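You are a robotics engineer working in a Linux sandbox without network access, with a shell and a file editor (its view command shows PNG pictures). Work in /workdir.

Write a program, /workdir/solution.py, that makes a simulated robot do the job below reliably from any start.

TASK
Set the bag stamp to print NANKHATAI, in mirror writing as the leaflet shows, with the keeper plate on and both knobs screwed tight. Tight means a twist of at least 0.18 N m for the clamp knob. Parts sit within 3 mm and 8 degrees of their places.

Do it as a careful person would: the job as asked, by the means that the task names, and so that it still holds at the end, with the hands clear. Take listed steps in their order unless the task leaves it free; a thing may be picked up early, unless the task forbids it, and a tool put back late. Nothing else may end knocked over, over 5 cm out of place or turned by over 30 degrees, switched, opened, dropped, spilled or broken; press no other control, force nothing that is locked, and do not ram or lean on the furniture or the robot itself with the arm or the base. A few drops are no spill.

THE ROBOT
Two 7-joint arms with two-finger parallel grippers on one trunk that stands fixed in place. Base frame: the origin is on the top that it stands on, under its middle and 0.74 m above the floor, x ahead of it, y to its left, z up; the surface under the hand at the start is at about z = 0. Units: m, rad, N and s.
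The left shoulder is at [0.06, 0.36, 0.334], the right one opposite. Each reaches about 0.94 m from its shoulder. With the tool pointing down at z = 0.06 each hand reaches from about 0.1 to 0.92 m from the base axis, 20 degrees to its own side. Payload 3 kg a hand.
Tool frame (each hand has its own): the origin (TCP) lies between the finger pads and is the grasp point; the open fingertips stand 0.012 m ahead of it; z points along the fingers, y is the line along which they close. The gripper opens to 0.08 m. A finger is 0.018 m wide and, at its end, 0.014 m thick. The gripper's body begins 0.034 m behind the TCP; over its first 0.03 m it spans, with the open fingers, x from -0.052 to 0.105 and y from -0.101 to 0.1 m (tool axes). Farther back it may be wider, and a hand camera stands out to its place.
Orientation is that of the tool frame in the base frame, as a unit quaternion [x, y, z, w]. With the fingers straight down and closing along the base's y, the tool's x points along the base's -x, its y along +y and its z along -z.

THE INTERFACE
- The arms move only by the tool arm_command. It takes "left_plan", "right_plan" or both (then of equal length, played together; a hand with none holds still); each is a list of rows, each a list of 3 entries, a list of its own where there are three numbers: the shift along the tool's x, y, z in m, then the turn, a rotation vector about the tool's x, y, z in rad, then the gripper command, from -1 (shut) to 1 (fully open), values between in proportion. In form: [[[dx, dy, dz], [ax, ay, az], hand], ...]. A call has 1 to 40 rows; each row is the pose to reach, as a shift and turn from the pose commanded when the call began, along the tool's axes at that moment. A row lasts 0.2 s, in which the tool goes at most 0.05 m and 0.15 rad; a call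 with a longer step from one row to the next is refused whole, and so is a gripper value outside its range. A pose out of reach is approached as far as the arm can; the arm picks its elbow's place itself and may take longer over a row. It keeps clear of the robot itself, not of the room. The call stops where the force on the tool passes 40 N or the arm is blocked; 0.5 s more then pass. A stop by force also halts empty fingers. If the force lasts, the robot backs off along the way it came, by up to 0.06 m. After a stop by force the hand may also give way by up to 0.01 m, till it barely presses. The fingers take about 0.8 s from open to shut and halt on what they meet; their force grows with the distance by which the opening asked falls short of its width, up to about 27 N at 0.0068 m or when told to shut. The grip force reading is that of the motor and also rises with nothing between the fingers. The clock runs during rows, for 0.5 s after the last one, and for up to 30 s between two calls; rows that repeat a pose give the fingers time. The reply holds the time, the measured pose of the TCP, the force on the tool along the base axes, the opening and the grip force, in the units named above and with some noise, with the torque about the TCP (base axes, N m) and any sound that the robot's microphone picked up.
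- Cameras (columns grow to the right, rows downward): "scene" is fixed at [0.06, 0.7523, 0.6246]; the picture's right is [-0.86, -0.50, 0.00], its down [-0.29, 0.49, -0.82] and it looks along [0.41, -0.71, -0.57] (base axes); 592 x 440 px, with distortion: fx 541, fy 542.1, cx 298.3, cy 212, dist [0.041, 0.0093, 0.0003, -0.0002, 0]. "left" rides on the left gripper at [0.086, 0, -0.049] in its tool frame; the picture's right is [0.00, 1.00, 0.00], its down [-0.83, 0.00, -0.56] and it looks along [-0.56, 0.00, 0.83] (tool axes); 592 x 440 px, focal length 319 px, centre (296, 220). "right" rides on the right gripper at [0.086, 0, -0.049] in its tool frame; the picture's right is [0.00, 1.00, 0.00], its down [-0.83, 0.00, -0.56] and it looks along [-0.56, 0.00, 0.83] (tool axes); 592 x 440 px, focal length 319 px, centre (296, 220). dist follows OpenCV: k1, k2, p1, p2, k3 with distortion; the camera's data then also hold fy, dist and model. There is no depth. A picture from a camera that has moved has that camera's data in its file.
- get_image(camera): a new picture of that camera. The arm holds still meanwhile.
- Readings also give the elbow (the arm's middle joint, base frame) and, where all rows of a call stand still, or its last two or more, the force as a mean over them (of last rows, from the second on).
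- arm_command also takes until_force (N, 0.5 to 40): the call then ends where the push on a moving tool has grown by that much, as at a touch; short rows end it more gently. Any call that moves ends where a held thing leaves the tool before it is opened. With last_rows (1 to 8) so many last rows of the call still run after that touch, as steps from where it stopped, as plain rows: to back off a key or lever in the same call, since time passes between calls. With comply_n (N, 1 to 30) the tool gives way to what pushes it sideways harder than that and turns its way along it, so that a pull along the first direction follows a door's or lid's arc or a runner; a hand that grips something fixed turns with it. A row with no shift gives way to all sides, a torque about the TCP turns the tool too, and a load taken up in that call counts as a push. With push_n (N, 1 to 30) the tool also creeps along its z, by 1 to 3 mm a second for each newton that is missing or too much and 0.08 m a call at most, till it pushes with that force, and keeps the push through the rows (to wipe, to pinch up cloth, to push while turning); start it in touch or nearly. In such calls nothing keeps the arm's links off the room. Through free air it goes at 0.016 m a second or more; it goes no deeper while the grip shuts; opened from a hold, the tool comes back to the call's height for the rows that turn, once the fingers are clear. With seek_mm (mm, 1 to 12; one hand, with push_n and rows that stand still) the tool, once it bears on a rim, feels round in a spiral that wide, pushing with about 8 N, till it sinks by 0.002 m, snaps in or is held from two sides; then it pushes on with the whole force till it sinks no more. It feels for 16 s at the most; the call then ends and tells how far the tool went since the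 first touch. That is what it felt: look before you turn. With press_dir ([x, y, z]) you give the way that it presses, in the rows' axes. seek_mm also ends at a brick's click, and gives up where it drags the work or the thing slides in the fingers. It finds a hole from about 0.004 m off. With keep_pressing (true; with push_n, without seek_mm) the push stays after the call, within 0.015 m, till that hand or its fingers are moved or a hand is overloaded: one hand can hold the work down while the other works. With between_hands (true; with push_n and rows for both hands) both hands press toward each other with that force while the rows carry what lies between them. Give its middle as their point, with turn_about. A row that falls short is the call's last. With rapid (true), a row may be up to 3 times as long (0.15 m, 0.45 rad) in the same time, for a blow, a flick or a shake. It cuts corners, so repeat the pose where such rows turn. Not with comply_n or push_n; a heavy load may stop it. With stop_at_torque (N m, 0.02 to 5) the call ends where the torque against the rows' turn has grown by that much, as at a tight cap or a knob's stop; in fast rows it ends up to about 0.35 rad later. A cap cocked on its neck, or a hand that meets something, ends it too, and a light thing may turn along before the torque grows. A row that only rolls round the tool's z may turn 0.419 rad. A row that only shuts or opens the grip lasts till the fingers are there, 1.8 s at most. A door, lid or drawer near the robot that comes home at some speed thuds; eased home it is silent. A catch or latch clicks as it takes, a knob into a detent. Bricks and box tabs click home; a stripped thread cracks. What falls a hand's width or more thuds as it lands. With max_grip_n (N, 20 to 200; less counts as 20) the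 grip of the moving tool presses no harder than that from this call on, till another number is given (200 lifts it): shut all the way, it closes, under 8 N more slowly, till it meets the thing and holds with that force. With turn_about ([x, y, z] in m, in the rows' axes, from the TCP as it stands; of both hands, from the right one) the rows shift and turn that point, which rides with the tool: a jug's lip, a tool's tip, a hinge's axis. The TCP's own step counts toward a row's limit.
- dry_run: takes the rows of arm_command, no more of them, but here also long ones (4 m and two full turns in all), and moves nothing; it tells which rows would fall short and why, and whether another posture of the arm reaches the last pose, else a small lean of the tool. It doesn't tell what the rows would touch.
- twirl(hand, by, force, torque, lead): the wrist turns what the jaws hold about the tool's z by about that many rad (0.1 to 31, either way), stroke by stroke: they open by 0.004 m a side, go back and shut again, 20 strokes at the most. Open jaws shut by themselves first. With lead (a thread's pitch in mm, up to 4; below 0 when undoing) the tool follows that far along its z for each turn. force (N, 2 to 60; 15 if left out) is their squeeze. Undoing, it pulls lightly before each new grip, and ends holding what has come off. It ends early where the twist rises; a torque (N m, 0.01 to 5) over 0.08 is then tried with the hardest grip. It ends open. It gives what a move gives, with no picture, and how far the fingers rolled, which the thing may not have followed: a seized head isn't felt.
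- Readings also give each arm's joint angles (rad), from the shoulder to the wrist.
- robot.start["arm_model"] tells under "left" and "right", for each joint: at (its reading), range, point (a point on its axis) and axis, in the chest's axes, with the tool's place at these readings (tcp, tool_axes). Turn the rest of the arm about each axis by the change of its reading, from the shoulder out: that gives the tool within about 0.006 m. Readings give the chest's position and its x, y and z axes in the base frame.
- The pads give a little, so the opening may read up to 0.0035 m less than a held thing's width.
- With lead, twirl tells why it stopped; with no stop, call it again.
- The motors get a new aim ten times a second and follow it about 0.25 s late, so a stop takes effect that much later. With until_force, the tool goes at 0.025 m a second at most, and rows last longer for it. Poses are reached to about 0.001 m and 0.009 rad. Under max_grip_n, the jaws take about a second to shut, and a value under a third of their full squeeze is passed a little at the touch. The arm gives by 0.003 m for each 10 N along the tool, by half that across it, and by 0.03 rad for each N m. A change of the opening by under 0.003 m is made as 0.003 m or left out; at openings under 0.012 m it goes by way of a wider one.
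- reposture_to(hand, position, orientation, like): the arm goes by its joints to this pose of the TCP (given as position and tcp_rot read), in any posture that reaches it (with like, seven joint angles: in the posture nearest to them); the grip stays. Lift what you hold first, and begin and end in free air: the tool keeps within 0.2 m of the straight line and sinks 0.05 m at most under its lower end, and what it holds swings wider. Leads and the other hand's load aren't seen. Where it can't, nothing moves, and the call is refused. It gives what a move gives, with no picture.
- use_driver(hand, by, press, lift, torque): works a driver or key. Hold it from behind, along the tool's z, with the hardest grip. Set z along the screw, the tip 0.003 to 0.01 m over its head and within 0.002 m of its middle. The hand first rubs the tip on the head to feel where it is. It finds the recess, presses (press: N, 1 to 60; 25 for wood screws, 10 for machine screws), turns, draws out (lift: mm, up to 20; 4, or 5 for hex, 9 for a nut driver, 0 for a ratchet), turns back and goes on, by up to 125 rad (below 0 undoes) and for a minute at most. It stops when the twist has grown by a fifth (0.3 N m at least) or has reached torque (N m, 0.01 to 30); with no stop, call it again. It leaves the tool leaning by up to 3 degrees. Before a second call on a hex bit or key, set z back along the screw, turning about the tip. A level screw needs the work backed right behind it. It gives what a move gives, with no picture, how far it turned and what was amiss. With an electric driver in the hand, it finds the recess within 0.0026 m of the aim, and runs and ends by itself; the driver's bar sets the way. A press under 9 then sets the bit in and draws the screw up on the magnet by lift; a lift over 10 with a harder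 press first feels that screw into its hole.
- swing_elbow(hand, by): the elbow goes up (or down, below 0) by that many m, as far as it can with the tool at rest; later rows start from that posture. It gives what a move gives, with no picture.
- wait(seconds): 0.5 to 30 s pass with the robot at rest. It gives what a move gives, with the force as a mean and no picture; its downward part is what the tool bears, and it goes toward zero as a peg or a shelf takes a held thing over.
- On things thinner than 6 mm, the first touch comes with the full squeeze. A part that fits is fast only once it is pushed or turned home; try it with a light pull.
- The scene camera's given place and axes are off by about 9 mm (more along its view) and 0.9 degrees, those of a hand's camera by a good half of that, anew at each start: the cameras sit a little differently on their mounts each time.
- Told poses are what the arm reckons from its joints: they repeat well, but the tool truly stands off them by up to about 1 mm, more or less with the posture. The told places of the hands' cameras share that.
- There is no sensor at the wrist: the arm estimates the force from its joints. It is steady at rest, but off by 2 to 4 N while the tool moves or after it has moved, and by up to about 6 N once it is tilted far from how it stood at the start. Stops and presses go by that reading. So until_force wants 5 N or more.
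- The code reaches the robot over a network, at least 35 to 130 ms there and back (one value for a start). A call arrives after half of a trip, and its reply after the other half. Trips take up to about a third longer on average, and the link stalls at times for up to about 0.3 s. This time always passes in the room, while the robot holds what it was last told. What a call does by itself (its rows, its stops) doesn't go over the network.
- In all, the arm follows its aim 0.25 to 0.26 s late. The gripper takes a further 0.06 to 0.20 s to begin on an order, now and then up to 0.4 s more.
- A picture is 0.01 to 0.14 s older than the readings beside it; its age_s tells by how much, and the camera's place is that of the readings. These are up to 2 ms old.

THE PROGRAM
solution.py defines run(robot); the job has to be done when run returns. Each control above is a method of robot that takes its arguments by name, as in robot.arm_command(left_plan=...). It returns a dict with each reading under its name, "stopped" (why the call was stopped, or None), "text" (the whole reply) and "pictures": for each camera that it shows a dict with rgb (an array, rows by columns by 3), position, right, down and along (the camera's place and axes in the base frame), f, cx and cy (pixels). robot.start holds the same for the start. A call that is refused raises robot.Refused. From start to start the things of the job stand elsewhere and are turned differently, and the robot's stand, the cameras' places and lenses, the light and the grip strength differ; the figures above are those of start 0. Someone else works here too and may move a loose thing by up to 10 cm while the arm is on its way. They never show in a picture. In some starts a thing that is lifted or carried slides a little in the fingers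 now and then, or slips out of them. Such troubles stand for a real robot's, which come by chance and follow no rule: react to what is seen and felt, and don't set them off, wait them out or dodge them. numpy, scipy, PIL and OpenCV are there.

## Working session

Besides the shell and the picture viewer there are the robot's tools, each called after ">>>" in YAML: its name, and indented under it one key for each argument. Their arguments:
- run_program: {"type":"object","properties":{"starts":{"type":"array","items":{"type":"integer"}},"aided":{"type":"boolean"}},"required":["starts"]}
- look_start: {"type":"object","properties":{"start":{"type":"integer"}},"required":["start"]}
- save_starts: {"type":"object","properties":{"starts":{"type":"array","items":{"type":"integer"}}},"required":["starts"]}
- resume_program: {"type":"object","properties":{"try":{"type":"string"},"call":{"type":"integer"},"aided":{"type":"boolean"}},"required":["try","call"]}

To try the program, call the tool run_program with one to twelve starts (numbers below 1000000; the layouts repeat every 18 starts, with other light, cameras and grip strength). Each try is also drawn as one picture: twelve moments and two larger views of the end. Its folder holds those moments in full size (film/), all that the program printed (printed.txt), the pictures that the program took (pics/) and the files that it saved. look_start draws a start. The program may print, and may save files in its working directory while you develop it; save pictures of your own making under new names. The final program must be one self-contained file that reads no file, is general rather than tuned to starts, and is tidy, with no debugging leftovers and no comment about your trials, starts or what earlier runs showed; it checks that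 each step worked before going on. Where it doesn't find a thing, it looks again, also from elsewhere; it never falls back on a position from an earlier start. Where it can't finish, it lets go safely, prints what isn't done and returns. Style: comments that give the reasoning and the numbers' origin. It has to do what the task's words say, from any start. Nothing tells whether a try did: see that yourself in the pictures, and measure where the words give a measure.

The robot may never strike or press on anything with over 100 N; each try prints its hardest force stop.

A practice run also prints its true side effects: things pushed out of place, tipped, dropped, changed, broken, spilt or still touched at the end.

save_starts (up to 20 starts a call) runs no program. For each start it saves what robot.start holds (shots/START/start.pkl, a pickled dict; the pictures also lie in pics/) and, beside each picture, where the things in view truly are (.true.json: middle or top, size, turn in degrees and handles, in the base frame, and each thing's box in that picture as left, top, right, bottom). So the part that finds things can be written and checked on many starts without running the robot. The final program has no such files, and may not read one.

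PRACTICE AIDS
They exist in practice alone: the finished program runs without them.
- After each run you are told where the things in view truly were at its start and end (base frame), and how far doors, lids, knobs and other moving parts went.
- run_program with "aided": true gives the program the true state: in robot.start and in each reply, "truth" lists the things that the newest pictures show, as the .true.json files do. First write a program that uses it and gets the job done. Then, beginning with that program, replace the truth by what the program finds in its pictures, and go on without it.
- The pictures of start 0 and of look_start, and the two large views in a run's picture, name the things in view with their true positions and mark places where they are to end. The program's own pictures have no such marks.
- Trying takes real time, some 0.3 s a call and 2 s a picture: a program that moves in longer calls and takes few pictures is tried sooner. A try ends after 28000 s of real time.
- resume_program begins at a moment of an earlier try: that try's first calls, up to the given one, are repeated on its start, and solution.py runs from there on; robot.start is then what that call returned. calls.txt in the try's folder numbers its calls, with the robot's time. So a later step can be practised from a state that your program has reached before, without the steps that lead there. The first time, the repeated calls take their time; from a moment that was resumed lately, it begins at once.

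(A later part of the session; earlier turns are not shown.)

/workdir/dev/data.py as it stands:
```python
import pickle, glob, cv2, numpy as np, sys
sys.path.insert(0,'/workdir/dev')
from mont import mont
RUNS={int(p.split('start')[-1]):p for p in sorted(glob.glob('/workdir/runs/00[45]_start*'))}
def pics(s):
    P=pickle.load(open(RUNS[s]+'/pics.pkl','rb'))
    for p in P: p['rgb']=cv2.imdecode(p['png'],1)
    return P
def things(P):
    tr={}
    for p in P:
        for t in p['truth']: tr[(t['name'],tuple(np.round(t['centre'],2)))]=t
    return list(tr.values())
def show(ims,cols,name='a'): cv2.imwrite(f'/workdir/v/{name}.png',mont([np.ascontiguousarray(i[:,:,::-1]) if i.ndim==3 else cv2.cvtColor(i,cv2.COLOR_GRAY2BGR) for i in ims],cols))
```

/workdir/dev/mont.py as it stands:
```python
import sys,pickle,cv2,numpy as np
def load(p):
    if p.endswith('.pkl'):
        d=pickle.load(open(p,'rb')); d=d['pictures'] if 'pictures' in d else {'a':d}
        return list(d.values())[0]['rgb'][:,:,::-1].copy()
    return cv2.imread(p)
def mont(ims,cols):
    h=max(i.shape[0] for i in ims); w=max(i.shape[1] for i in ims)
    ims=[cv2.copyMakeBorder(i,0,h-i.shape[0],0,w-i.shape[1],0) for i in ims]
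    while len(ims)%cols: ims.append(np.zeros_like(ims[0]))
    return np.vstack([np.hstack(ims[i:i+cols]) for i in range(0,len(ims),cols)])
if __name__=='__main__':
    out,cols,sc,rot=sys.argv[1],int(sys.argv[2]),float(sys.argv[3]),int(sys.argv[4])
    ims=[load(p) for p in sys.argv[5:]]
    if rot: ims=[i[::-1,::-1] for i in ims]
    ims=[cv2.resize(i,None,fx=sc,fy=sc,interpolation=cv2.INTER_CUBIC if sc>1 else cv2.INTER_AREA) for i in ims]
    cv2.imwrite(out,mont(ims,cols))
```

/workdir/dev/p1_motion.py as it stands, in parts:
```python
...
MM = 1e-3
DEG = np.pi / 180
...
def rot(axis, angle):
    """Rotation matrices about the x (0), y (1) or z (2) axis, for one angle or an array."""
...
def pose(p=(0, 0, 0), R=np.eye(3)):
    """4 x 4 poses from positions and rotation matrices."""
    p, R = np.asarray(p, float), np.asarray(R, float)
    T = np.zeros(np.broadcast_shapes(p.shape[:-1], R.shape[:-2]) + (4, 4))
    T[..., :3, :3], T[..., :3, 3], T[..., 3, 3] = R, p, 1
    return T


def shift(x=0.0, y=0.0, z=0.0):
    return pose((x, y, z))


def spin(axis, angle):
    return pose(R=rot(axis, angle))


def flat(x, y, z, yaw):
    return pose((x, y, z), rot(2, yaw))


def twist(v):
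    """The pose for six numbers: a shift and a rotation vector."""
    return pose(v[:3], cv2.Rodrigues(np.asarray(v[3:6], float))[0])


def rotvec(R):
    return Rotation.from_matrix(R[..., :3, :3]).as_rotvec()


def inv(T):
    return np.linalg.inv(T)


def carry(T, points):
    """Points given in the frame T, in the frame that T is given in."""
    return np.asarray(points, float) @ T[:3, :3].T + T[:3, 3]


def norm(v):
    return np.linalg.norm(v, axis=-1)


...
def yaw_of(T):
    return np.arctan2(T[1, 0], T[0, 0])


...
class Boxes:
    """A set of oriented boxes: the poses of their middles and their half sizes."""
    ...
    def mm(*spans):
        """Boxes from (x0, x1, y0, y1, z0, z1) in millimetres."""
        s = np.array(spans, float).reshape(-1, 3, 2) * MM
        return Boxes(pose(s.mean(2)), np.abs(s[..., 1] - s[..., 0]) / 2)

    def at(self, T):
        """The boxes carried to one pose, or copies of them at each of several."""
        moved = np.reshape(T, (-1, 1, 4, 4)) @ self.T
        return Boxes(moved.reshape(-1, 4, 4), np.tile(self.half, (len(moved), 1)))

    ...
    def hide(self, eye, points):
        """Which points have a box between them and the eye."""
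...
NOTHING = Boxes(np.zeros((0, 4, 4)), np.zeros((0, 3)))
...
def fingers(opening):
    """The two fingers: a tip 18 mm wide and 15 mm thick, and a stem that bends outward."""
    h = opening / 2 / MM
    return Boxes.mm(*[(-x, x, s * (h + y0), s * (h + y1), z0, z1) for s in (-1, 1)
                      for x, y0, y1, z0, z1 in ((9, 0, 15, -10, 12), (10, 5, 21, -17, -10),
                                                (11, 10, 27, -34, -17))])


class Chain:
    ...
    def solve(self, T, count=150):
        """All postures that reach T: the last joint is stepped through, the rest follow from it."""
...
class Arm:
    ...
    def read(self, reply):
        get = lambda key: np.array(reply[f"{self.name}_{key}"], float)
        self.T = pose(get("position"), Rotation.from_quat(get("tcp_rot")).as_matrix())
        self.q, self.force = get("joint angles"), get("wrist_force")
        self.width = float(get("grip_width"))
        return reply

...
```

View /workdir/v/a.png

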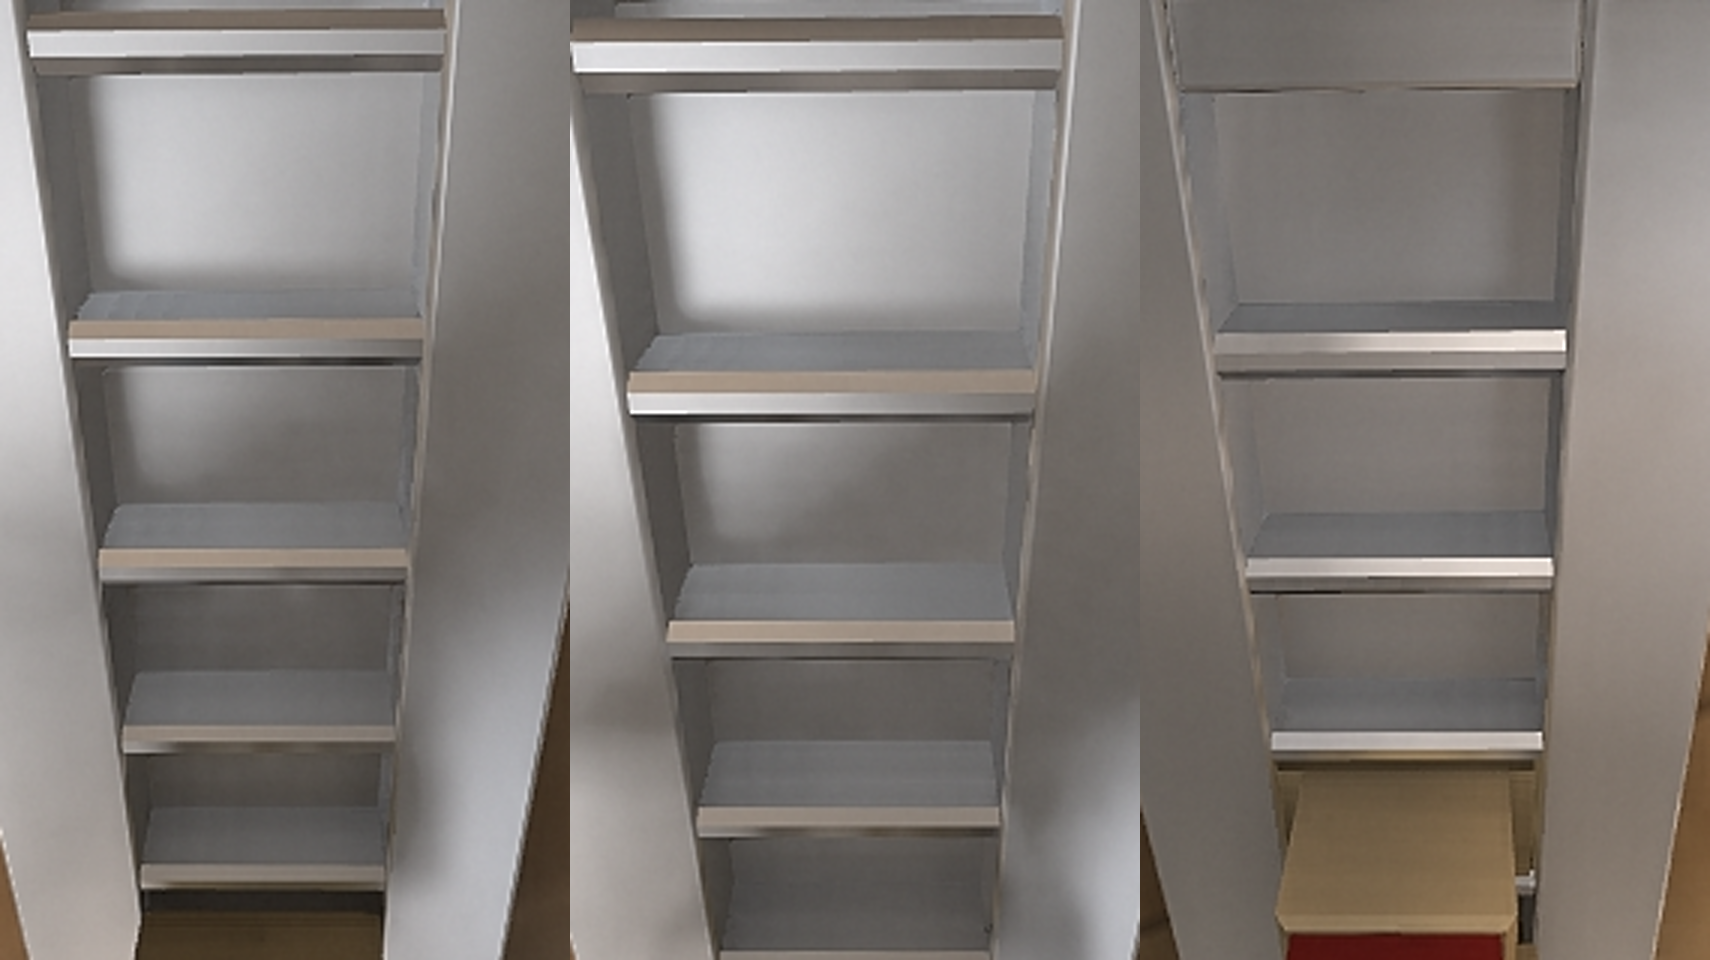

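View /workdir/v/b.png

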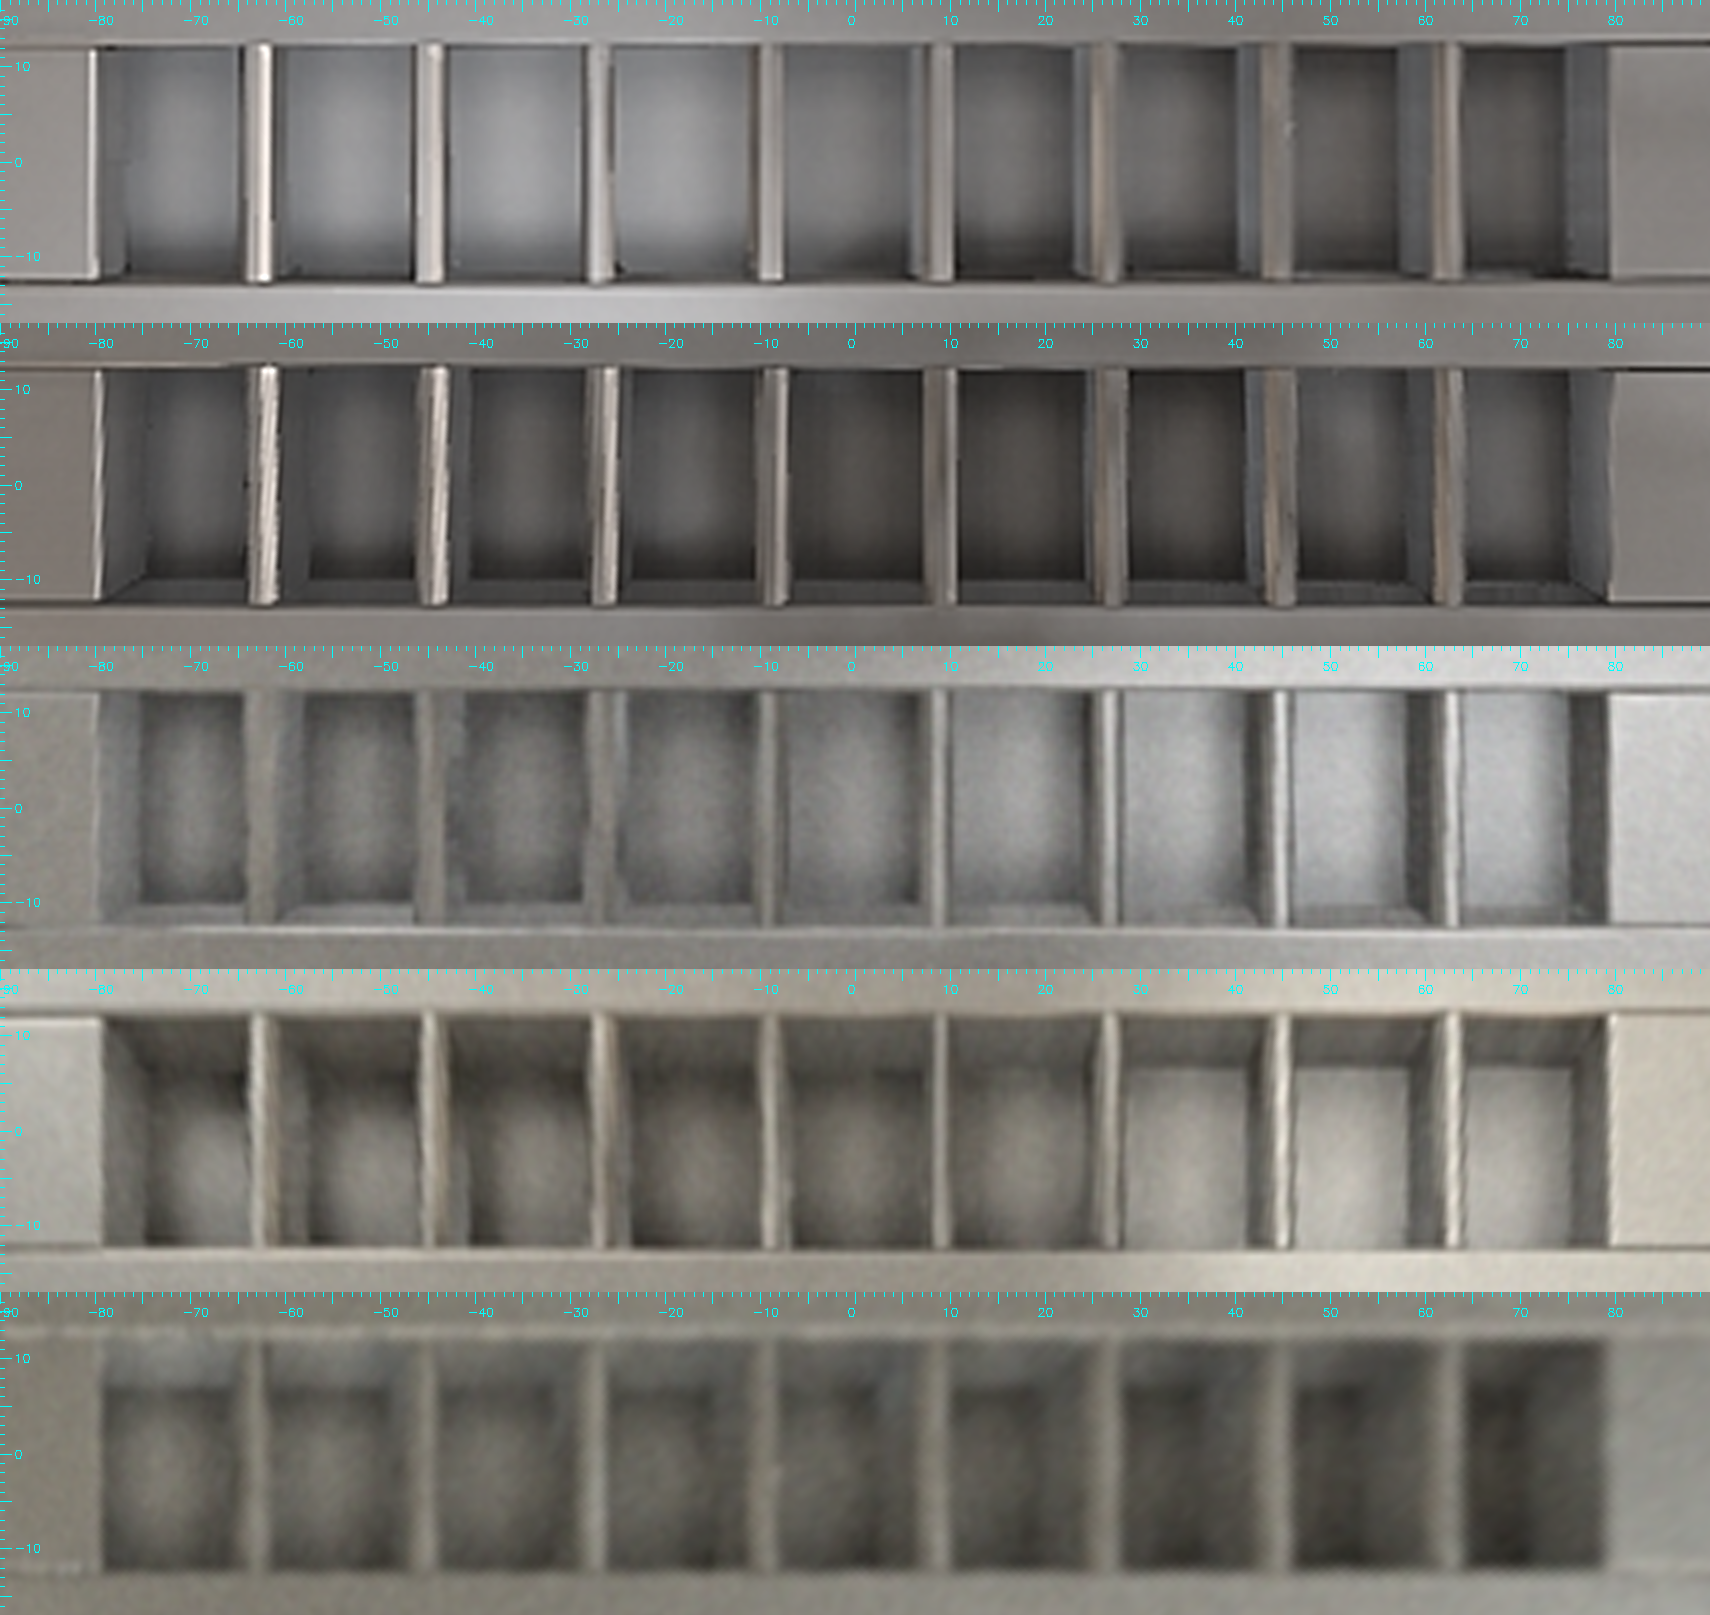

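```bash
cd /workdir
cat > dev/p2_vision.py <<'E'


# ----------------------------------------------------------------------------------------------
# Pictures
# ----------------------------------------------------------------------------------------------

# Where the hand camera is said to sit; its axes are the picture's right, down and along.
CAMERA_LEAN = 34.2 * DEG
MOUNT = shift(0.086, 0, -0.0485) @ spin(1, -CAMERA_LEAN) @ spin(2, np.pi / 2)


def ramp(x, zero, one):
    return np.clip((x - zero) / (one - zero), 0, 1).astype(np.float32)


def blur(image, sigma):
    return cv2.GaussianBlur(image, (0, 0), sigma)


def sample(image, px):
    """The image at these (column, row) places, interpolated."""
    px = np.asarray(px, np.float32)
    grid = px.reshape(len(px), -1, 2)
    out = cv2.remap(image, grid, None, cv2.INTER_LINEAR, borderMode=cv2.BORDER_REPLICATE)
    return out.reshape(px.shape[:-1] + image.shape[2:])


def fixed(px):
    """Pixel places in sixteenths, as OpenCV draws them."""
    return np.clip(np.rint(px * 16), -1e6, 1e6).astype(np.int32)


def fill_hull(image, px, value):
    cv2.fillConvexPoly(image, cv2.convexHull(fixed(px)), value, shift=4)


class Camera:
    """What is learnt about a hand camera: where it really sits, and how it shows the table's wood."""

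    def __init__(self):
        self.mount = MOUNT
        self.wood = None


class View:
    """A picture of a hand camera, with maps of how much each pixel looks like each material.

    The maps come from the ratios green/red and blue/green, counted from those of the wood, since
    ratios hardly change with shade. In logs, grey things lie at (0.21, 0.33), the green board at
    (0.55, 0.09), brass at (-0.03, -0.75) and the blocks' cream at (0.10, 0.08). Sunlight shifts
    all of them by up to 0.07, so cream is counted from the wood close by.
    """

    def __init__(self, picture, camera, in_hand):
        self.camera, self.f = camera, picture["f"]
        self.centre = np.array([picture["cx"], picture["cy"]]) - 0.5
        axes = np.column_stack([picture[k] for k in ("right", "down", "along")])
        self.tool = pose(picture["position"], Rotation.from_matrix(axes).as_matrix()) @ inv(MOUNT)
        self.in_hand = Boxes(in_hand.T, in_hand.half + 0.001).at(self.tool)
        self.rgb = blur(picture["rgb"].astype(np.float32), 0.6) + 2
        self.size = np.array(self.rgb.shape[1::-1])
        r, g, b = np.log(blur(self.rgb, 0.6)).transpose(2, 0, 1)
        u, v = g - r, b - g
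        if camera.wood is None:
            wood = (u < -0.1) & (u > -0.6) & (v < -0.2) & (v > -0.7)
            camera.wood = np.median(u[wood]), np.median(v[wood])
        u, v = u - camera.wood[0], v - camera.wood[1]
        red = ramp(u, -0.2, -0.6)
        wood = (np.abs(u) < 0.1) & (np.abs(v) < 0.15)
        light = g - np.median(g[wood] if wood.mean() > 0.03 else g)
        # An opening wider than a block takes the blocks off the wood.
        filled = np.where(blur((u < -0.1).astype(np.float32), 2) > 0.03, 1, blur(u, 2))
        ground = ndimage.grey_opening(filled, 75).clip(-0.1, 0.04)
        grey = ramp(v, 0.08, 0.22) * ramp(u, 0.0, 0.1) * ramp(u, 0.46, 0.36)
        self.maps = {
            "wood": wood.astype(np.float32),
            "grey": grey,
            "dark": grey * ramp(light, -0.1, -0.4),
            "green": ramp(u - 0.62 * v, 0.15, 0.35) * ramp(u, 0.2, 0.4),
            "brass": ramp(v, -0.25, -0.55) * ramp(u, -0.35, -0.2),
            "cream": ramp(u - ground, 0.02, 0.06) * ramp(u + v, 0.46, 0.32),
            "red": red,
        }

    @property
    def T(self):
        return self.tool @ self.camera.mount

    @property
    def eye(self):
        return self.T[:3, 3]

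    def depth(self, points):
        return (points - self.eye) @ self.T[:3, 2]

    def project(self, points):
        T = self.T
        p = (points - T[:3, 3]) @ T[:3, :3]
        return p[..., :2] / np.maximum(p[..., 2:], 1e-3) * self.f + self.centre

    def on_plane(self, px, z):
        """Where the rays through these pixels meet the level z."""
        px = np.asarray(px, float)
        rays = np.concatenate([(px - self.centre) / self.f, np.ones_like(px[..., :1])], -1)
        rays = rays @ self.T[:3, :3].T
        return self.eye + rays * (z - self.eye[2]) / np.minimum(rays[..., 2:], -1e-3)

    def shows(self, points, hidden=NOTHING, margin=3):
        """Which points lie in the picture, and not behind the hand or those boxes."""
        px = self.project(points)
        inside = ((px > margin) & (px < self.size - 1 - margin)).all(-1)
        return inside & ~(self.in_hand + hidden).hide(self.eye, points)

    def steepness(self, point):
        """The sine of the angle at which the camera looks down on the point."""
        return (self.eye[2] - point[2]) / norm(self.eye - point)


# ----------------------------------------------------------------------------------------------
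# The shapes of the things, in mm as measured in calibrated pictures; z = 0 is their underside
# ----------------------------------------------------------------------------------------------

@dataclass
class Edges:
    """Points along a shape's edges.

    Each has the edge's direction, the normal of the face that it bounds, the normal of a face that
    must be turned away for it to count (or zero), and the map that is high on its face and low
    beside it ("" for any contrast).
    """
    points: np.ndarray
    along: np.ndarray
    normal: np.ndarray
    averted: np.ndarray
    cue: np.ndarray

    @staticmethod
    def line(a, b, normal, cue="", averted=(0, 0, 0), spacing=2.5):
        """From a to b, which runs counterclockwise round the face; corners are left out."""
        a, b = np.array(a, float), np.array(b, float)
        count = max(1, round(norm(b - a) / spacing))
        points = a + np.outer((np.arange(count) + 0.5) / count, b - a)
        each = lambda v: np.tile(np.array(v, float), (count, 1))
        return Edges(points * MM, each((b - a) / norm(b - a)), each(normal), each(averted),
                     np.full(count, cue, object))

    @staticmethod
    def face(corners, cue="", spacing=2.5):
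        """Round a flat face whose corners are given counterclockwise."""
        corners = np.array(corners, float)
        normal = np.cross(corners, np.roll(corners, -1, 0)).sum(0)
        return Edges.join(Edges.line(a, b, normal / norm(normal), cue, spacing=spacing)
                          for a, b in zip(corners, np.roll(corners, -1, 0)))

    @staticmethod
    def prism(outline, z0, z1, cue, spacing=2.5):
        """Where an upright prism of one colour stands out: its top or bottom edge, by the view."""
        lines, up = [], np.array([0, 0, 1.0])
        for a, b in zip(outline, np.roll(outline, -1, 0)):
            wall = np.cross(np.r_[b - a, 0], up) / norm(b - a)
            for p, q, z, normal, averted in ((a, b, z1, up, wall), (b, a, z1, wall, up),
                                             (a, b, z0, wall, -up)):
                lines.append(Edges.line((*p, z), (*q, z), normal, cue, averted, spacing))
        return Edges.join(lines)

    @staticmethod
    def join(parts):
        return Edges(*map(np.concatenate, zip(*(vars(part).values() for part in parts))))

    def __add__(self, other):
        return Edges.join([self, other])

    def turned(self):
        """The same edges after half a turn about z."""
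        vectors = (self.points, self.along, self.normal, self.averted)
        return Edges(*(v * [-1, -1, 1] for v in vectors), self.cue)


@dataclass
class Shape:
    """Edges to fit, boxes to keep clear of, and convex parts to paint in the colour `cue`.

    A block also has its letter's outlines. `mark` is the point that a blob of colour gives away.
    """
    edges: Edges
    solid: Boxes
    cue: str = ""
    parts: list = field(default_factory=list)
    glyph: list = field(default_factory=list)
    mark: tuple = (0, 0, 0)

    @property
    def corners(self):
        return np.vstack(self.parts)

    def middle(self, T):
        return carry(T, self.solid.T[:, :3, 3].mean(0))

    def rest(self, T, level):
        """The pose T, raised or lowered till the shape touches that level."""
        return shift(z=level - carry(T, self.corners)[:, 2].min()) @ T


def oblong(x, y):
    return np.array([(-x, -y), (x, -y), (x, y), (-x, y)], float)


def circle(radius, count=24):
    angles = np.arange(count) * 2 * np.pi / count
    return radius * np.c_[np.cos(angles), np.sin(angles)]


def raised(outline, z):
    return np.c_[outline, np.full(len(outline), z)]


def solid_of(*layers):
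    """The corners of a convex part, from pairs of an outline and its height."""
    return np.vstack([raised(outline, z) for outline, z in layers]) * MM


WORD = "NANKHATAI"
TYPE_HEIGHT, BODY_TOP, FOOT_TOP = 31, 28, 10

# The mirrored letters as seen from above with their tops toward +y; holes run clockwise.
GLYPHS = {
    "N": [[(-6, -8), (-3.3, -8), (3.4, 1.8), (3.4, -8), (6, -8), (6, 8), (3.3, 8), (-3.4, -1.8),
           (-3.4, 8), (-6, 8)]],
    "A": [[(-6, -8), (-3.3, -8), (-2.2, -4), (2.2, -4), (3.3, -8), (6, -8), (6, -6.7), (1.3, 8),
           (-1.3, 8), (-6, -6.7)], [(-1.3, -1.4), (0, 2), (1.3, -1.4)]],
    "K": [[(-6, 5.3), (0.8, -0.3), (-6, -6), (-6, -8), (-3.3, -8), (3.4, -2.7), (3.4, -8), (6, -8),
           (6, 8), (3.4, 8), (3.4, 2.5), (-3.3, 8), (-6, 8)]],
    "H": [[(-6, -8), (-3.4, -8), (-3.4, -1.3), (3.4, -1.3), (3.4, -8), (6, -8), (6, 8), (3.4, 8),
           (3.4, 1.3), (-3.4, 1.3), (-3.4, 8), (-6, 8)]],
    "T": [[(-1.3, -8), (1.3, -8), (1.3, 5.5), (6, 5.5), (6, 8), (-6, 8), (-6, 5.5), (-1.3, 5.5)]],
    "I": [oblong(1.3, 8)],
    "L": [[(-6, -8), (6, -8), (6, 8), (3.4, 8), (3.4, -5.5), (-6, -5.5)]],
    "E": [[(-6, -8), (6, -8), (6, 8), (-6, 8), (-6, 5.5), (3.4, 5.5), (3.4, 1.3), (-4, 1.3),
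           (-4, -1.3), (3.4, -1.3), (3.4, -5.5), (-6, -5.5)]],
}
SAME_UPSIDE_DOWN = "NHI"
HALF_TURN = spin(2, np.pi)


def block_shape(glyph):
    """A block: a foot 14 x 24 with a chamfer below, a body 14 x 19 with a bevel, and the letter."""
    profile = [(-12, 1.5), (12, 1.5), (12, 10), (9.5, 10), (9.5, 27), (-9.5, 27), (-9.5, 10), (-12, 10)]
    half = Edges.face([(7, y, z) for y, z in profile])
    for y, z0, z1 in ((12, 1.5, 10), (9.5, 10, 27)):
        half += Edges.face([(7, y, z0), (-7, y, z0), (-7, y, z1), (7, y, z1)])
    half += Edges.line((7, 12, 10), (-7, 12, 10), (0, 0, 1), averted=(0, 1, 0))
    edges = half + half.turned() + Edges.face(raised(oblong(5.5, 10.5)[::-1], 0))
    glyph = [np.array(outline, float) for outline in glyph]
    for outline in glyph:
        edges += Edges.prism(outline, BODY_TOP, TYPE_HEIGHT, "red", 2.0)
    parts = [solid_of((oblong(5.5, 10.5), 0), (oblong(7, 12), 1.5), (oblong(7, 12), FOOT_TOP)),
             solid_of((oblong(7, 9.5), FOOT_TOP), (oblong(7, 9.5), 27), (oblong(6, 8.5), BODY_TOP))]
    solid = Boxes.mm((-7, 7, -12, 12, 0, FOOT_TOP), (-7, 7, -9.5, 9.5, FOOT_TOP, TYPE_HEIGHT))
    return Shape(edges, solid, "cream", parts, glyph, (0, 0, 0.0295))


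BLOCKS = {letter: block_shape(glyph) for letter, glyph in GLYPHS.items()}
BLANK = block_shape([])     # a block whose letter is not known

KNOB_TOP = 12
KNOB = Shape(Edges.prism(circle(13), 0, KNOB_TOP, "grey", 2.0)
             + Edges.face(raised(circle(3.3, 10), KNOB_TOP)),
             Boxes.mm((-12.5, 12.5, -5, 5, 0, KNOB_TOP)).at(spin(2, np.arange(4) * np.pi / 4)),
             "dark", [solid_of((circle(13), 0), (circle(13), KNOB_TOP))], mark=(0, 0, 0.006))

# The holder has nine pockets 18 mm apart and 10 mm deep between bevelled dividers, and two studs.
HOLDER_TOP, POCKET_FLOOR, PITCH, STUD_X, STUD_TOP = 18, 8, 18, 115, 33
HOLDER = Shape(Edges.face(raised(oblong(133, 26), HOLDER_TOP), "grey", 3.0),
               Boxes.mm((-133, 133, -26, 26, 0, HOLDER_TOP),
                        *[(x - 3, x + 3, -3, 3, HOLDER_TOP, STUD_TOP) for x in (-STUD_X, STUD_X)]))
DIVIDERS = Edges.join(Edges.line((x + dx, -10, z), (x + dx, 10, z), normal, spacing=4.0)
                      for x in (np.arange(8) - 3.5) * PITCH
                      for dx, z, normal in ((0.5, 18, (0, 0, 1)), (1.5, 17, (0.7, 0, 0.7))))
POCKETS = Shape(HOLDER.edges + DIVIDERS + DIVIDERS.turned(), NOTHING)

PLATE_TOP = 4
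PLATE = Shape(Edges.prism(oblong(133, 21), 0, PLATE_TOP, "brass", 3.0)
              + Edges.prism(oblong(80.2, 10.3)[::-1], 0, PLATE_TOP, "brass", 2.0),
              Boxes.mm(*[(x0 * s, x1 * s, y0 * s, y1 * s, 0, PLATE_TOP) for s in (-1, 1)
                         for x0, x1, y0, y1 in ((-133, 133, 10.5, 21), (80.5, 133, -10.5, 10.5))]))
RESTS = Boxes.mm(*[(x - 5, x + 5, -30, 30, -12, 0) for x in (-70, 70)])   # under the plate at first

MAT = Shape(Edges.prism(oblong(110, 110), 0, 8, "grey", 5.0), Boxes.mm((-110, 110, -110, 110, 0, 8)))
BOARD = Shape(Edges.prism(oblong(140, 85), 0, 8, "green", 5.0), Boxes.mm((-140, 140, -85, 85, 0, 8)))

# The leaflet is an A3 sheet that leans back by 27 degrees from its foot line, which runs along y.
LEAFLET = Shape(Edges.face([(0, 210, 0), (0, -210, 0), (135, -210, 265), (135, 210, 265)], "grey", 5.0),
                Boxes.mm((0.5, 12, -211, 211, 0, 298)).at(spin(1, 27 * DEG))
                + Boxes.mm((70, 195, -211, 211, 0, 130)))


# ----------------------------------------------------------------------------------------------
# Fitting a shape's edges to pictures
# ----------------------------------------------------------------------------------------------

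def find_edges(view, edges, T, reach, hidden):
    """Looks up to `reach` pixels to both sides of each visible edge point for the edge.

    Returns the points' indices, the places found, the directions looked in, and how many points
    should have been visible. Far off, the material's map guides; close by, colour steps are sharper.
    """
    points = carry(T, edges.points)
    sight = (view.eye - points) / norm(view.eye - points)[:, None]
    own = sight @ T[:3, :3]
    index = np.flatnonzero((np.sum(own * edges.normal, 1) > 0.12) & (np.sum(own * edges.averted, 1) < 0.08))
    index = index[view.shows(points[index] + 0.002 * sight[index], hidden)]
    if not len(index):
        return index, np.zeros((0, 2)), np.zeros((0, 2)), 0
    px = view.project(points[index])
    tangent = view.project(points[index] + 1e-4 * edges.along[index] @ T[:3, :3].T) - px
    tangent /= np.maximum(norm(tangent), 1e-9)[:, None]
    outward = np.c_[-tangent[:, 1], tangent[:, 0]]
    offsets = np.arange(-reach - 1.5, reach + 1.6, 0.5)
    places = (px[:, None, None] + offsets[:, None, None] * outward[:, None, None]
              + np.array([-1.5, 0, 1.5])[:, None] * tangent[:, None, None])
    colour = sample(view.rgb, places).mean(2)
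    step = norm(colour[:, 4:] - colour[:, :-4]) / (norm(colour.mean(1))[:, None] + 30)
    for cue in set(edges.cue[index]) - {""}:
        these = edges.cue[index] == cue
        level = sample(view.maps[cue], places[these]).mean(2)
        fall = np.maximum(level[:, :-4] - level[:, 4:], 0)
        step[these] = fall * 0.3 if reach > 3 else step[these] * (0.15 + fall)
    offsets = offsets[2:-2]
    peak = (step[:, 1:-1] >= step[:, :-2]) & (step[:, 1:-1] > step[:, 2:])
    liked = step[:, 1:-1] * peak * np.exp(-0.5 * (offsets[1:-1] / (reach + 0.5)) ** 2)
    k, rows = liked.argmax(1) + 1, np.arange(len(index))
    left, top, right = step[rows, k - 1], step[rows, k], step[rows, k + 1]
    found = offsets[k] + 0.25 * (right - left) / np.maximum(2 * top - left - right, 1e-9)
    good = liked.max(1) > 0.025
    return index[good], (px + found[:, None] * outward)[good], outward[good], len(index)


def fit_edges(views, shape, place, spread, reaches, others=NOTHING):
    """Robust least squares over a few numbers, all starting at 0, that place a shape in pictures.

    place(numbers) gives the shape's pose, or one for each view; spread tells how far off each
    number may be; others are further boxes that hide edges. Returns the numbers, the share of the
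    visible edge points that found their edge, and how many did.
    """
    spread = np.asarray(spread, float)
    poses = lambda x: np.broadcast_to(place(x), (len(views), 4, 4))
    x = np.zeros(len(spread))
    for reach in reaches:
        # The shape's own boxes are shrunk a little, so that they don't hide their own edges.
        inner = Boxes(shape.solid.T, shape.solid.half - 0.001)
        found = [find_edges(view, shape.edges, T, reach, inner.at(T) + others)
                 for view, T in zip(views, poses(x))]

        def misses(x):
            return np.concatenate([
                np.sum((view.project(carry(T, shape.edges.points[index])) - px) * outward, 1)
                for view, T, (index, px, outward, _) in zip(views, poses(x), found)])

        miss = misses(x)
        J = np.column_stack([(misses(x + d) - miss) / 1e-3 for d in np.diag(spread * 1e-3)])
        change = np.zeros(len(x))
        for scale in np.maximum(reach * np.array([1, 0.5, 0.3, 0.2, 0.2]), 0.5):
            # Neighbouring points err alike, so each counts as good to 1.5 px against the spread.
            weight = 1 / (1 + ((miss + J @ change) / scale) ** 2) ** 2 / 1.5 ** 2
            change = -np.linalg.solve(J.T * weight @ J + np.eye(len(x)), J.T * weight @ miss + x / spread)
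        x = x + change * spread
    hits = int(np.sum(np.abs(misses(x)) < 1.0))
    return x, hits / max(sum(f[3] for f in found), 1), hits


def fit_level(views, shape, T, reaches, others=NOTHING, spread=(0.008, 0.008, 0.0002, 0.1)):
    """Fits a shape that may slide and turn on its support. Returns the pose, share and hits."""
    about = shift(*shape.middle(T))
    place = lambda x: about @ flat(*x) @ inv(about) @ T
    x, share, hits = fit_edges(views, shape, place, spread, reaches, others)
    return place(x), share, hits


def calibrate(camera, views, T):
    """Finds where the camera sits, and the holder with it, from views of it from all sides."""
    for reach in (20, 14, 8, 5, 3, 2, 2):
        def place(x):
            mount = camera.mount @ twist(x[:6])
            return [view.T @ inv(view.tool @ mount) @ T @ flat(*x[6:]) for view in views]

        spread = [0.008] * 3 + [0.015] * 3 + [0.006, 0.006, 1e-5, 0.04]
        x, share, _ = fit_edges(views, HOLDER, place, spread, [reach])
        camera.mount, T = camera.mount @ twist(x[:6]), T @ flat(*x[6:])
    return T, share


# ----------------------------------------------------------------------------------------------
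# Finding large things in a map of the table
# ----------------------------------------------------------------------------------------------

CELL = 0.004
GRID = np.stack(np.meshgrid(np.arange(0.06, 0.74, CELL), np.arange(-0.68, 0.72, CELL), indexing="ij"), -1)


def table_map(views, cue, z):
    """A map on the level z from above: 1 where the material is, -1 where not, 0 where unseen."""
    points = raised(GRID.reshape(-1, 2), z)
    total, weights = np.zeros(len(points)), np.full(len(points), 1e-9)
    for view in views:
        weight = view.shows(points) / norm(points - view.eye) ** 6
        px = view.project(points).reshape(GRID.shape)
        total += weight * (2 * sample(blur(view.maps[cue], 1.2), px).ravel() - 1)
        weights += weight
    return (total / weights).reshape(GRID.shape[:2]).astype(np.float32)


def match_map(image, inside, border, yaws):
    """The place and turn at which the map is high in one rectangle and low in the rest of a larger.

    Both are (x0, x1, y0, y1) in mm. Returns x, y, yaw and a score that is 1 for a perfect match.
    """
    half = int(np.hypot(np.abs(border[:2]).max(), np.abs(border[2:]).max()) * MM / CELL) + 1
    offsets = (np.indices((2 * half + 1,) * 2).transpose(1, 2, 0) - half) * CELL / MM
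    best = (0, 0, 0, -1)
    for yaw in yaws:
        x, y = (offsets @ rot(2, yaw)[:2, :2]).transpose(2, 0, 1)
        core, whole = ((x > a) & (x < b) & (y > c) & (y < d) for a, b, c, d in (inside, border))
        kernel = (core / core.sum() - (whole & ~core) / (whole & ~core).sum()) / 2
        score = cv2.filter2D(image, -1, kernel, borderType=cv2.BORDER_CONSTANT)
        if score.max() > best[3]:
            best = (*GRID[np.unravel_index(score.argmax(), score.shape)], yaw, score.max())
    return best


def find_oblong(views, shape, cue, x, y, z):
    """A thing of one colour with these half sizes and its top at z (mm), or None."""
    *place, yaw, score = match_map(table_map(views, cue, z * MM), (-x, x, -y, y),
                                   (-x - 14, x + 14, -y - 14, y + 14), np.arange(0, 180, 3) * DEG)
    top = shape.edges.points[:, 2].max()
    return flat(*place, z * MM - top, yaw) if score > 0.4 else None


def find_leaflet(views):
    """The leaflet's foot line: paper behind it, and none before it or to its sides."""
    x, y, yaw, score = match_map(table_map(views, "grey", 0), (0, 50, -212, 212),
                                 (-24, 50, -260, 260), np.arange(-21, 22, 3) * DEG)
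    return flat(x, y, 0, yaw) if score > 0.4 else None


# ----------------------------------------------------------------------------------------------
# Finding blocks and knobs by painting them
# ----------------------------------------------------------------------------------------------

LETTER_WEIGHT = 2.5     # red is told more surely than cream, whose sides take on the wood's colour


class Patch:
    """A square of a view round a point, `half` mm to each side, at `fine` pixels to the mm.

    `body` and `letter` tell for each pixel how it speaks for (1) or against (-1) the shape's colour
    and red; both are 0 outside the picture and behind the hand.
    """

    def __init__(self, view, point, cue, half, fine):
        self.view, self.size = view, int(2 * half * fine)
        self.scale = fine * view.depth(point) / MM / view.f
        self.origin = view.project(point) - self.size / 2 / self.scale
        px = self.origin + np.indices((self.size,) * 2).transpose(2, 1, 0) / self.scale
        self.seen = ((px > 0) & (px < view.size - 1)).all(-1).astype(np.float32)
        for T, box in zip(view.in_hand.T, view.in_hand.half):
            corners = carry(T, box * np.array(list(itertools.product((-1, 1), repeat=3))))
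            fill_hull(self.seen, self.project(corners), 0)
        self.body, self.letter = ((2 * sample(view.maps[c], px) - 1) * self.seen for c in (cue, "red"))

    def project(self, points):
        return (self.view.project(points) - self.origin) * self.scale

    def paint(self, shape, T):
        """An image that is 1 on the shape's body and 2 on its letter."""
        image = np.zeros((self.size, self.size), np.uint8)

        def letter():
            for z in np.linspace(BODY_TOP, TYPE_HEIGHT, 3):
                outlines = [self.project(carry(T, raised(line, z) * MM)) for line in shape.glyph]
                cv2.fillPoly(image, [fixed(px) for px in outlines], 2, shift=4)

        faces_camera = carry(inv(T), self.view.eye)[2] > BODY_TOP * MM
        if shape.glyph and not faces_camera:
            letter()
        for part in shape.parts:
            fill_hull(image, self.project(carry(T, part)), 1)
        if shape.glyph and faces_camera:
            letter()
        return image

    def evidence(self, shape, T):
        """The sum of what speaks for the shape there, what it could be at most, and the seen share."""
        image = self.paint(shape, T)
        body, letter = image == 1, image == 2
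        total = self.body[body].sum() + LETTER_WEIGHT * self.letter[letter].sum()
        most = self.seen[body].sum() + LETTER_WEIGHT * self.seen[letter].sum()
        return np.array([total, most + 1, self.seen[image > 0].sum() / max((image > 0).sum(), 1)])


ANY_LETTER = block_shape([oblong(5, 7)])

# How a thing may lie, and whether it then leans on something. A block stands, lies on its broad
# side, or on its narrow side with the letter 8 degrees down, as its foot is the wider part.
BLOCK_LIES = ([(np.eye(4), False), (spin(1, np.pi / 2), False), (spin(0, 98 * DEG), False),
               (spin(0, np.pi), False)]
              + [(spin(axis, angle * DEG), True) for axis in (0, 1) for angle in (25, 62, 118)]
              + [(spin(1, np.pi / 2) @ spin(2, angle * DEG), True) for angle in (-28, 28)])
KNOB_LIES = [(np.eye(4), False), (spin(0, np.pi / 2), False), (spin(0, 20 * DEG), True),
             (spin(0, 40 * DEG), True)]


def guess_poses(view, px, shape, level):
    """For each way that the thing at this blob may lie, the turn and place that match best."""
    is_block = shape is not KNOB
    patch = Patch(view, view.on_plane(px, level + 0.015), shape.cue, 46 if is_block else 34, 0.8)
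    # An unknown letter covers about half of its field, so red there is a gain and cream no loss.
    letter = np.maximum(patch.letter * LETTER_WEIGHT, np.minimum(patch.body, 0))
    steps = np.array(list(itertools.product(range(-7, 8), repeat=2)))
    moved = np.array([np.roll([patch.body, letter], -step, (2, 1)).ravel() for step in steps])
    guesses = []
    for lie, leans in BLOCK_LIES if is_block else KNOB_LIES:
        poses, paintings = [], []
        for yaw in np.arange(0, 360, 10 if is_block else 30) * DEG:
            T = shape.rest(spin(2, yaw) @ lie, level)
            mark = carry(T, shape.mark)
            poses.append(shift(*view.on_plane(px, mark[2]) - mark) @ T)
            image = patch.paint(shape, poses[-1])
            paintings.append(np.ravel([image == 1, image == 2]))
        scores = np.array(paintings, np.float32) @ moved.T
        k, step = np.unravel_index(scores.argmax(), scores.shape)
        mark = carry(poses[k], shape.mark)
        T = shift(*view.on_plane(px + steps[step] / patch.scale, mark[2]) - mark) @ poses[k]
        guesses.append((scores.max(), T, leans))
    return sorted(guesses, key=lambda guess: -guess[0])


def fit_lying(views, shape, T, level, leans, reaches, others=NOTHING):
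    """Fits a small thing that touches the level; only a leaning one may change its tilt."""
    about, tilt = shift(*shape.middle(T)), 0.2 if leans else 1e-4
    place = lambda x: shape.rest(about @ twist(np.r_[x[:2], 0, x[2:]]) @ inv(about) @ T, level)
    x, share, hits = fit_edges(views, shape, place, [0.003, 0.003, tilt, tilt, 0.15], reaches, others)
    return place(x), share, hits


def read_letter(patches, T):
    """The letter that explains the red best, the block's pose with that letter's top toward +y,
    and by how much it beats the next best reading, as a share of its area."""
    readings = []
    for letter, shape in BLOCKS.items():
        for turned in [T] if letter in SAME_UPSIDE_DOWN else [T, T @ HALF_TURN]:
            reds = [(patch.paint(shape, turned) == 2, patch.letter) for patch in patches]
            readings.append((sum(red[mask].sum() for mask, red in reds),
                             sum(mask.sum() for mask, _ in reds), letter, turned))
    readings.sort(key=lambda reading: -reading[0])
    (best, area, letter, turned), second = readings[0], readings[1][0]
    return letter, turned, (best - second) / max(area, 1)
E
cat > dev/env.py <<'E'
import sys,time; sys.path.insert(0,'/workdir/dev')
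from data import *
for f in ('p1_motion','p2_vision'): exec(compile(open(f'/workdir/dev/{f}.py').read(),f,'exec'))
np.set_printoptions(precision=2,suppress=True,linewidth=170)
def mk(p,cam): v=View(p,cam,fingers(p['width'])); v.p=p; return v
def draw(v,shape,T,im=None,col=(0,255,255),sc=1):
    im=v.p['rgb'].copy() if im is None else im
    idx,px,o,n=find_edges(v,shape.edges,T,2,Boxes(shape.solid.T,shape.solid.half-.001).at(T))
    for q in v.project(carry(T,shape.edges.points[idx])): cv2.circle(im,tuple(np.rint((q+.5)*sc-.5).astype(int)),0 if sc==1 else 1,col,-1)
    return im
E
cat > dev/t13.py <<'E'
exec(open('/workdir/dev/env.py').read())
out={}
for s in RUNS:
    P=pics(s); tr=things(P); g=lambda n:([t for t in tr if n in t['name']]+[None])[0]
    cams={a:Camera() for a in('left','right')}
    t0=time.process_time()
    S=[mk(p,cams[p['arm']]) for p in P if p['label']=='survey']
    t1=time.process_time()
    H=find_oblong(S,HOLDER,'grey',133,26,18); Lf=find_leaflet(S)
    t2=time.process_time()
    def err(T,t,dy=0,per=180): return None if T is None or t is None else np.r_[(T[:2,3]-t['centre'][:2])*1e3,(yaw_of(T)/DEG-t['yaw']+dy+per/2)%per-per/2].round(1)
    print(s,'holder',err(H,g('holder')),'leaf',err(Lf@shift(.0965),g('leaflet'),90))
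    for a in cams:
        V=[mk(p,cams[a]) for p in P if p['label']=='calib' and p['arm']==a]
        T,sh=calibrate(cams[a],V,H); D=inv(MOUNT)@cams[a].mount
        res=np.array([(inv(T)@fit_level([v],HOLDER,T,[2,2])[0])[:2,3]*1e3 for v in V])
        print('   ',a,(D[:3,3]*1e3).round(1),(rotvec(D)/DEG).round(2),err(T,g('holder')),'%.2f'%sh,res.std(0))
        out[s,a]=(cams[a].mount,T,cams[a].wood)
    t3=time.process_time()
    M=find_oblong(S,MAT,'grey',110,110,8); B=find_oblong(S,BOARD,'green',140,85,8); Pl=find_oblong(S,PLATE,'brass',133,21,24)
    M,s1,_=fit_level(S,MAT,M,[8,4,2]); B,s2,_=fit_level(S,BOARD,B,[8,4,2]); Pl,s3,_=fit_level(S,PLATE,Pl,[8,4,2]); Lf,s4,_=fit_level(S,LEAFLET,Lf,[14,8,4,2])
    print('    mat',err(M,g('letter board'),0,90),'board',err(B,g('keeper board'),90),'plate',err(Pl,g('keeper plate')),'leaf',err(Lf@shift(.0965),g('leaflet'),90),np.array([s1,s2,s3,s4]),np.diff([t0,t1,t2,t3,time.process_time()]))
    out[s]=dict(mat=M,board=B,plate=Pl,leaflet=Lf)
pickle.dump(out,open('/workdir/dev/cal1.pkl','wb'))
E
python3 dev/t13.py
```

```text
0 holder [-1. -7. -2.] leaf [-4.5 -8.  -1. ]
    left [ 5.2 -2.2  8.9] [ 0.26 -1.1   0.47] [-0.3 -0.  -0.5] 1.00 [0.12 0.09]
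    right [ 3.2  4.2 -6.3] [ 0.36  0.58 -0.31] [-0.2 -0.3 -0. ] 0.98 [0.43 0.15]
    mat [-1.1 -0.7  0.2] board [ 0.3 -0.1  0.1] plate [-0.4  0.2  0.2] leaf [ 1.6 -0.3 -0.5] [0.64 0.46 0.94 0.82] [0.16 1.38 0.61 1.99]
12 holder [-7.  6. -1.] leaf [-3.6  6.9  0. ]
    left [-4.9  0.9 -3.2] [-0.25 -0.39 -0.08] [-0.7  0.4 -0.5] 0.99 [0.28 0.1 ]
    right [-1.2  5.5  1.4] [ 0.17 -0.76  0.69] [-0.8  0.6 -0.5] 0.99 [0.4  0.09]
    mat [-0.4 -0.  -0.5] board [-1.4 -0.3 -0.2] plate [-1.1  0.  -0.4] leaf [ 0.9 -2.6 -0.5] [0.62 0.54 0.93 0.67] [0.07 1.1  0.5  2.12]
15 holder [4. 1. 0.] leaf [ 1.5 -3.   0. ]
    left [-2.2  5.6 18.2] [ 0.31  0.94 -0.52] [0.1 0.4 1. ] 0.96 [0.31 0.14]
    right [-4.  -1.5  0. ] [ 0.12  0.11 -0.27] [0.1 0.2 0.5] 0.96 [0.49 0.11]
    mat [-1.2  1.9  0.3] board [-0.6  1.7  0.4] plate [0.2 0.1 0.2] leaf [ 1.1 -0.4  0.3] [0.54 0.5  0.82 0.76] [0.08 1.22 0.47 2.12]
2 holder [ 4. -2.  1.] leaf [4.  7.1 4. ]
    left [ 0.  -1.  -8.1] [ 0.18 -0.11 -0.  ] [-0.6  0.1  0.3] 0.99 [0.25 0.07]
    right [ 2.3  0.2 20.4] [-0.13  0.26  0.57] [-0.6  0.3  0. ] 0.98 [0.23 0.06]
    mat [-0.3 -0.5  0.4] board [-0.2  0.7 -0.3] plate [-0.  -0.  -0.3] leaf [2.8 0.5 0.6] [0.87 0.44 0.83 0.88] [0.08 1.26 0.5  2.13]
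5 holder [-1. -1.  1.] leaf [-3.5 -1.   0. ]
    left [-2.3  7.  -1.9] [ 0.18 -0.24  0.62] [ 0.9  1.  -0.8] 0.92 [0.13 0.21]
    right [ 3.1 -0.1  1.4] [-0.32  0.05 -0.28] [ 0.5 -0.1 -0.4] 0.93 [0.16 0.08]
    mat [ 1.8 -0.4 -0.9] board [0.  0.8 0.2] plate [1.9 1.  0.2] leaf [ 2.7 -0.6  0.1] [0.47 0.52 0.61 0.66] [0.08 1.26 0.5  2.19]
6 holder [2. 6. 0.] leaf [ 6.4 -3.1 -1. ]
    left [2.3 0.6 9.4] [0.17 0.18 0.65] [-0.3 -0.   0.3] 1.00 [0.14 0.14]
    right [-6.4 -0.3  5.6] [ 0.38  0.41 -0.06] [0.1 0.3 0.2] 0.98 [0.31 0.13]
    mat [-0.5  0.1  0.1] board [-0.3 -1.7 -0.4] plate [-0.5 -1.1 -0.4] leaf [ 1.4 -1.2  0.4] [0.81 0.6  0.82 0.76] [0.08 1.18 0.49 2.13]
7 holder [-3.  0.  1.] leaf [ 3.4 -2.9 -2. ]
    left [ 2.1  0.2 -2.7] [ 0.91  0.21 -0.18] [-0.1 -0.3  0.5] 0.99 [0.23 0.13]
    right [3.  2.3 3.4] [-0.32 -0.12  0.39] [-0.2 -0.4  0. ] 1.00 [0.23 0.13]
    mat [-0.6 -0.4 -0. ] board [-0.8 -1.5 -0.4] plate [-1.  -0.9 -0.3] leaf [ 2.3  1.  -0.1] [0.72 0.42 0.93 0.71] [0.09 1.38 0.52 2.33]
8 holder [-5. -2.  0.] leaf [-0.5 -1.   0. ]
    left [-4.  -0.6 -7.1] [ 0.09  0.05 -0.04] [-0.3 -0.  -0.1] 0.96 [0.33 0.24]
    right [3.4 5.3 3. ] [0.91 0.11 0.08] [-0.1 -0.2 -0.3] 0.92 [0.68 0.2 ]
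    mat [-1.7 -0.1 -0.2] board [ 0.4 -1.   0.2] plate [-0.2 -0.3  0.1] leaf [0.5 1.8 0.3] [0.47 0.48 0.93 0.81] [0.08 1.25 0.47 2.05]
9 holder [ 1.  3. -1.] leaf [ 1.5 -2.   0. ]
    left [2.7 0.6 5.3] [ 0.02 -0.12 -0.29] [-1.8 -1.4  0.2] 0.96 [0.17 0.14]
    right [-6.7  2.1 -3. ] [ 0.24 -0.14 -0.64] [-0.5 -0.1  0.9] 1.00 [0.13 0.06]
    mat [ 0.5 -0.  -0.1] board [-0.4 -0.2  0.9] plate [-0.1 -0.7  0.4] leaf [ 2.7  0.8 -0.2] [0.53 0.43 0.78 0.63] [0.07 1.21 0.46 1.98]
```

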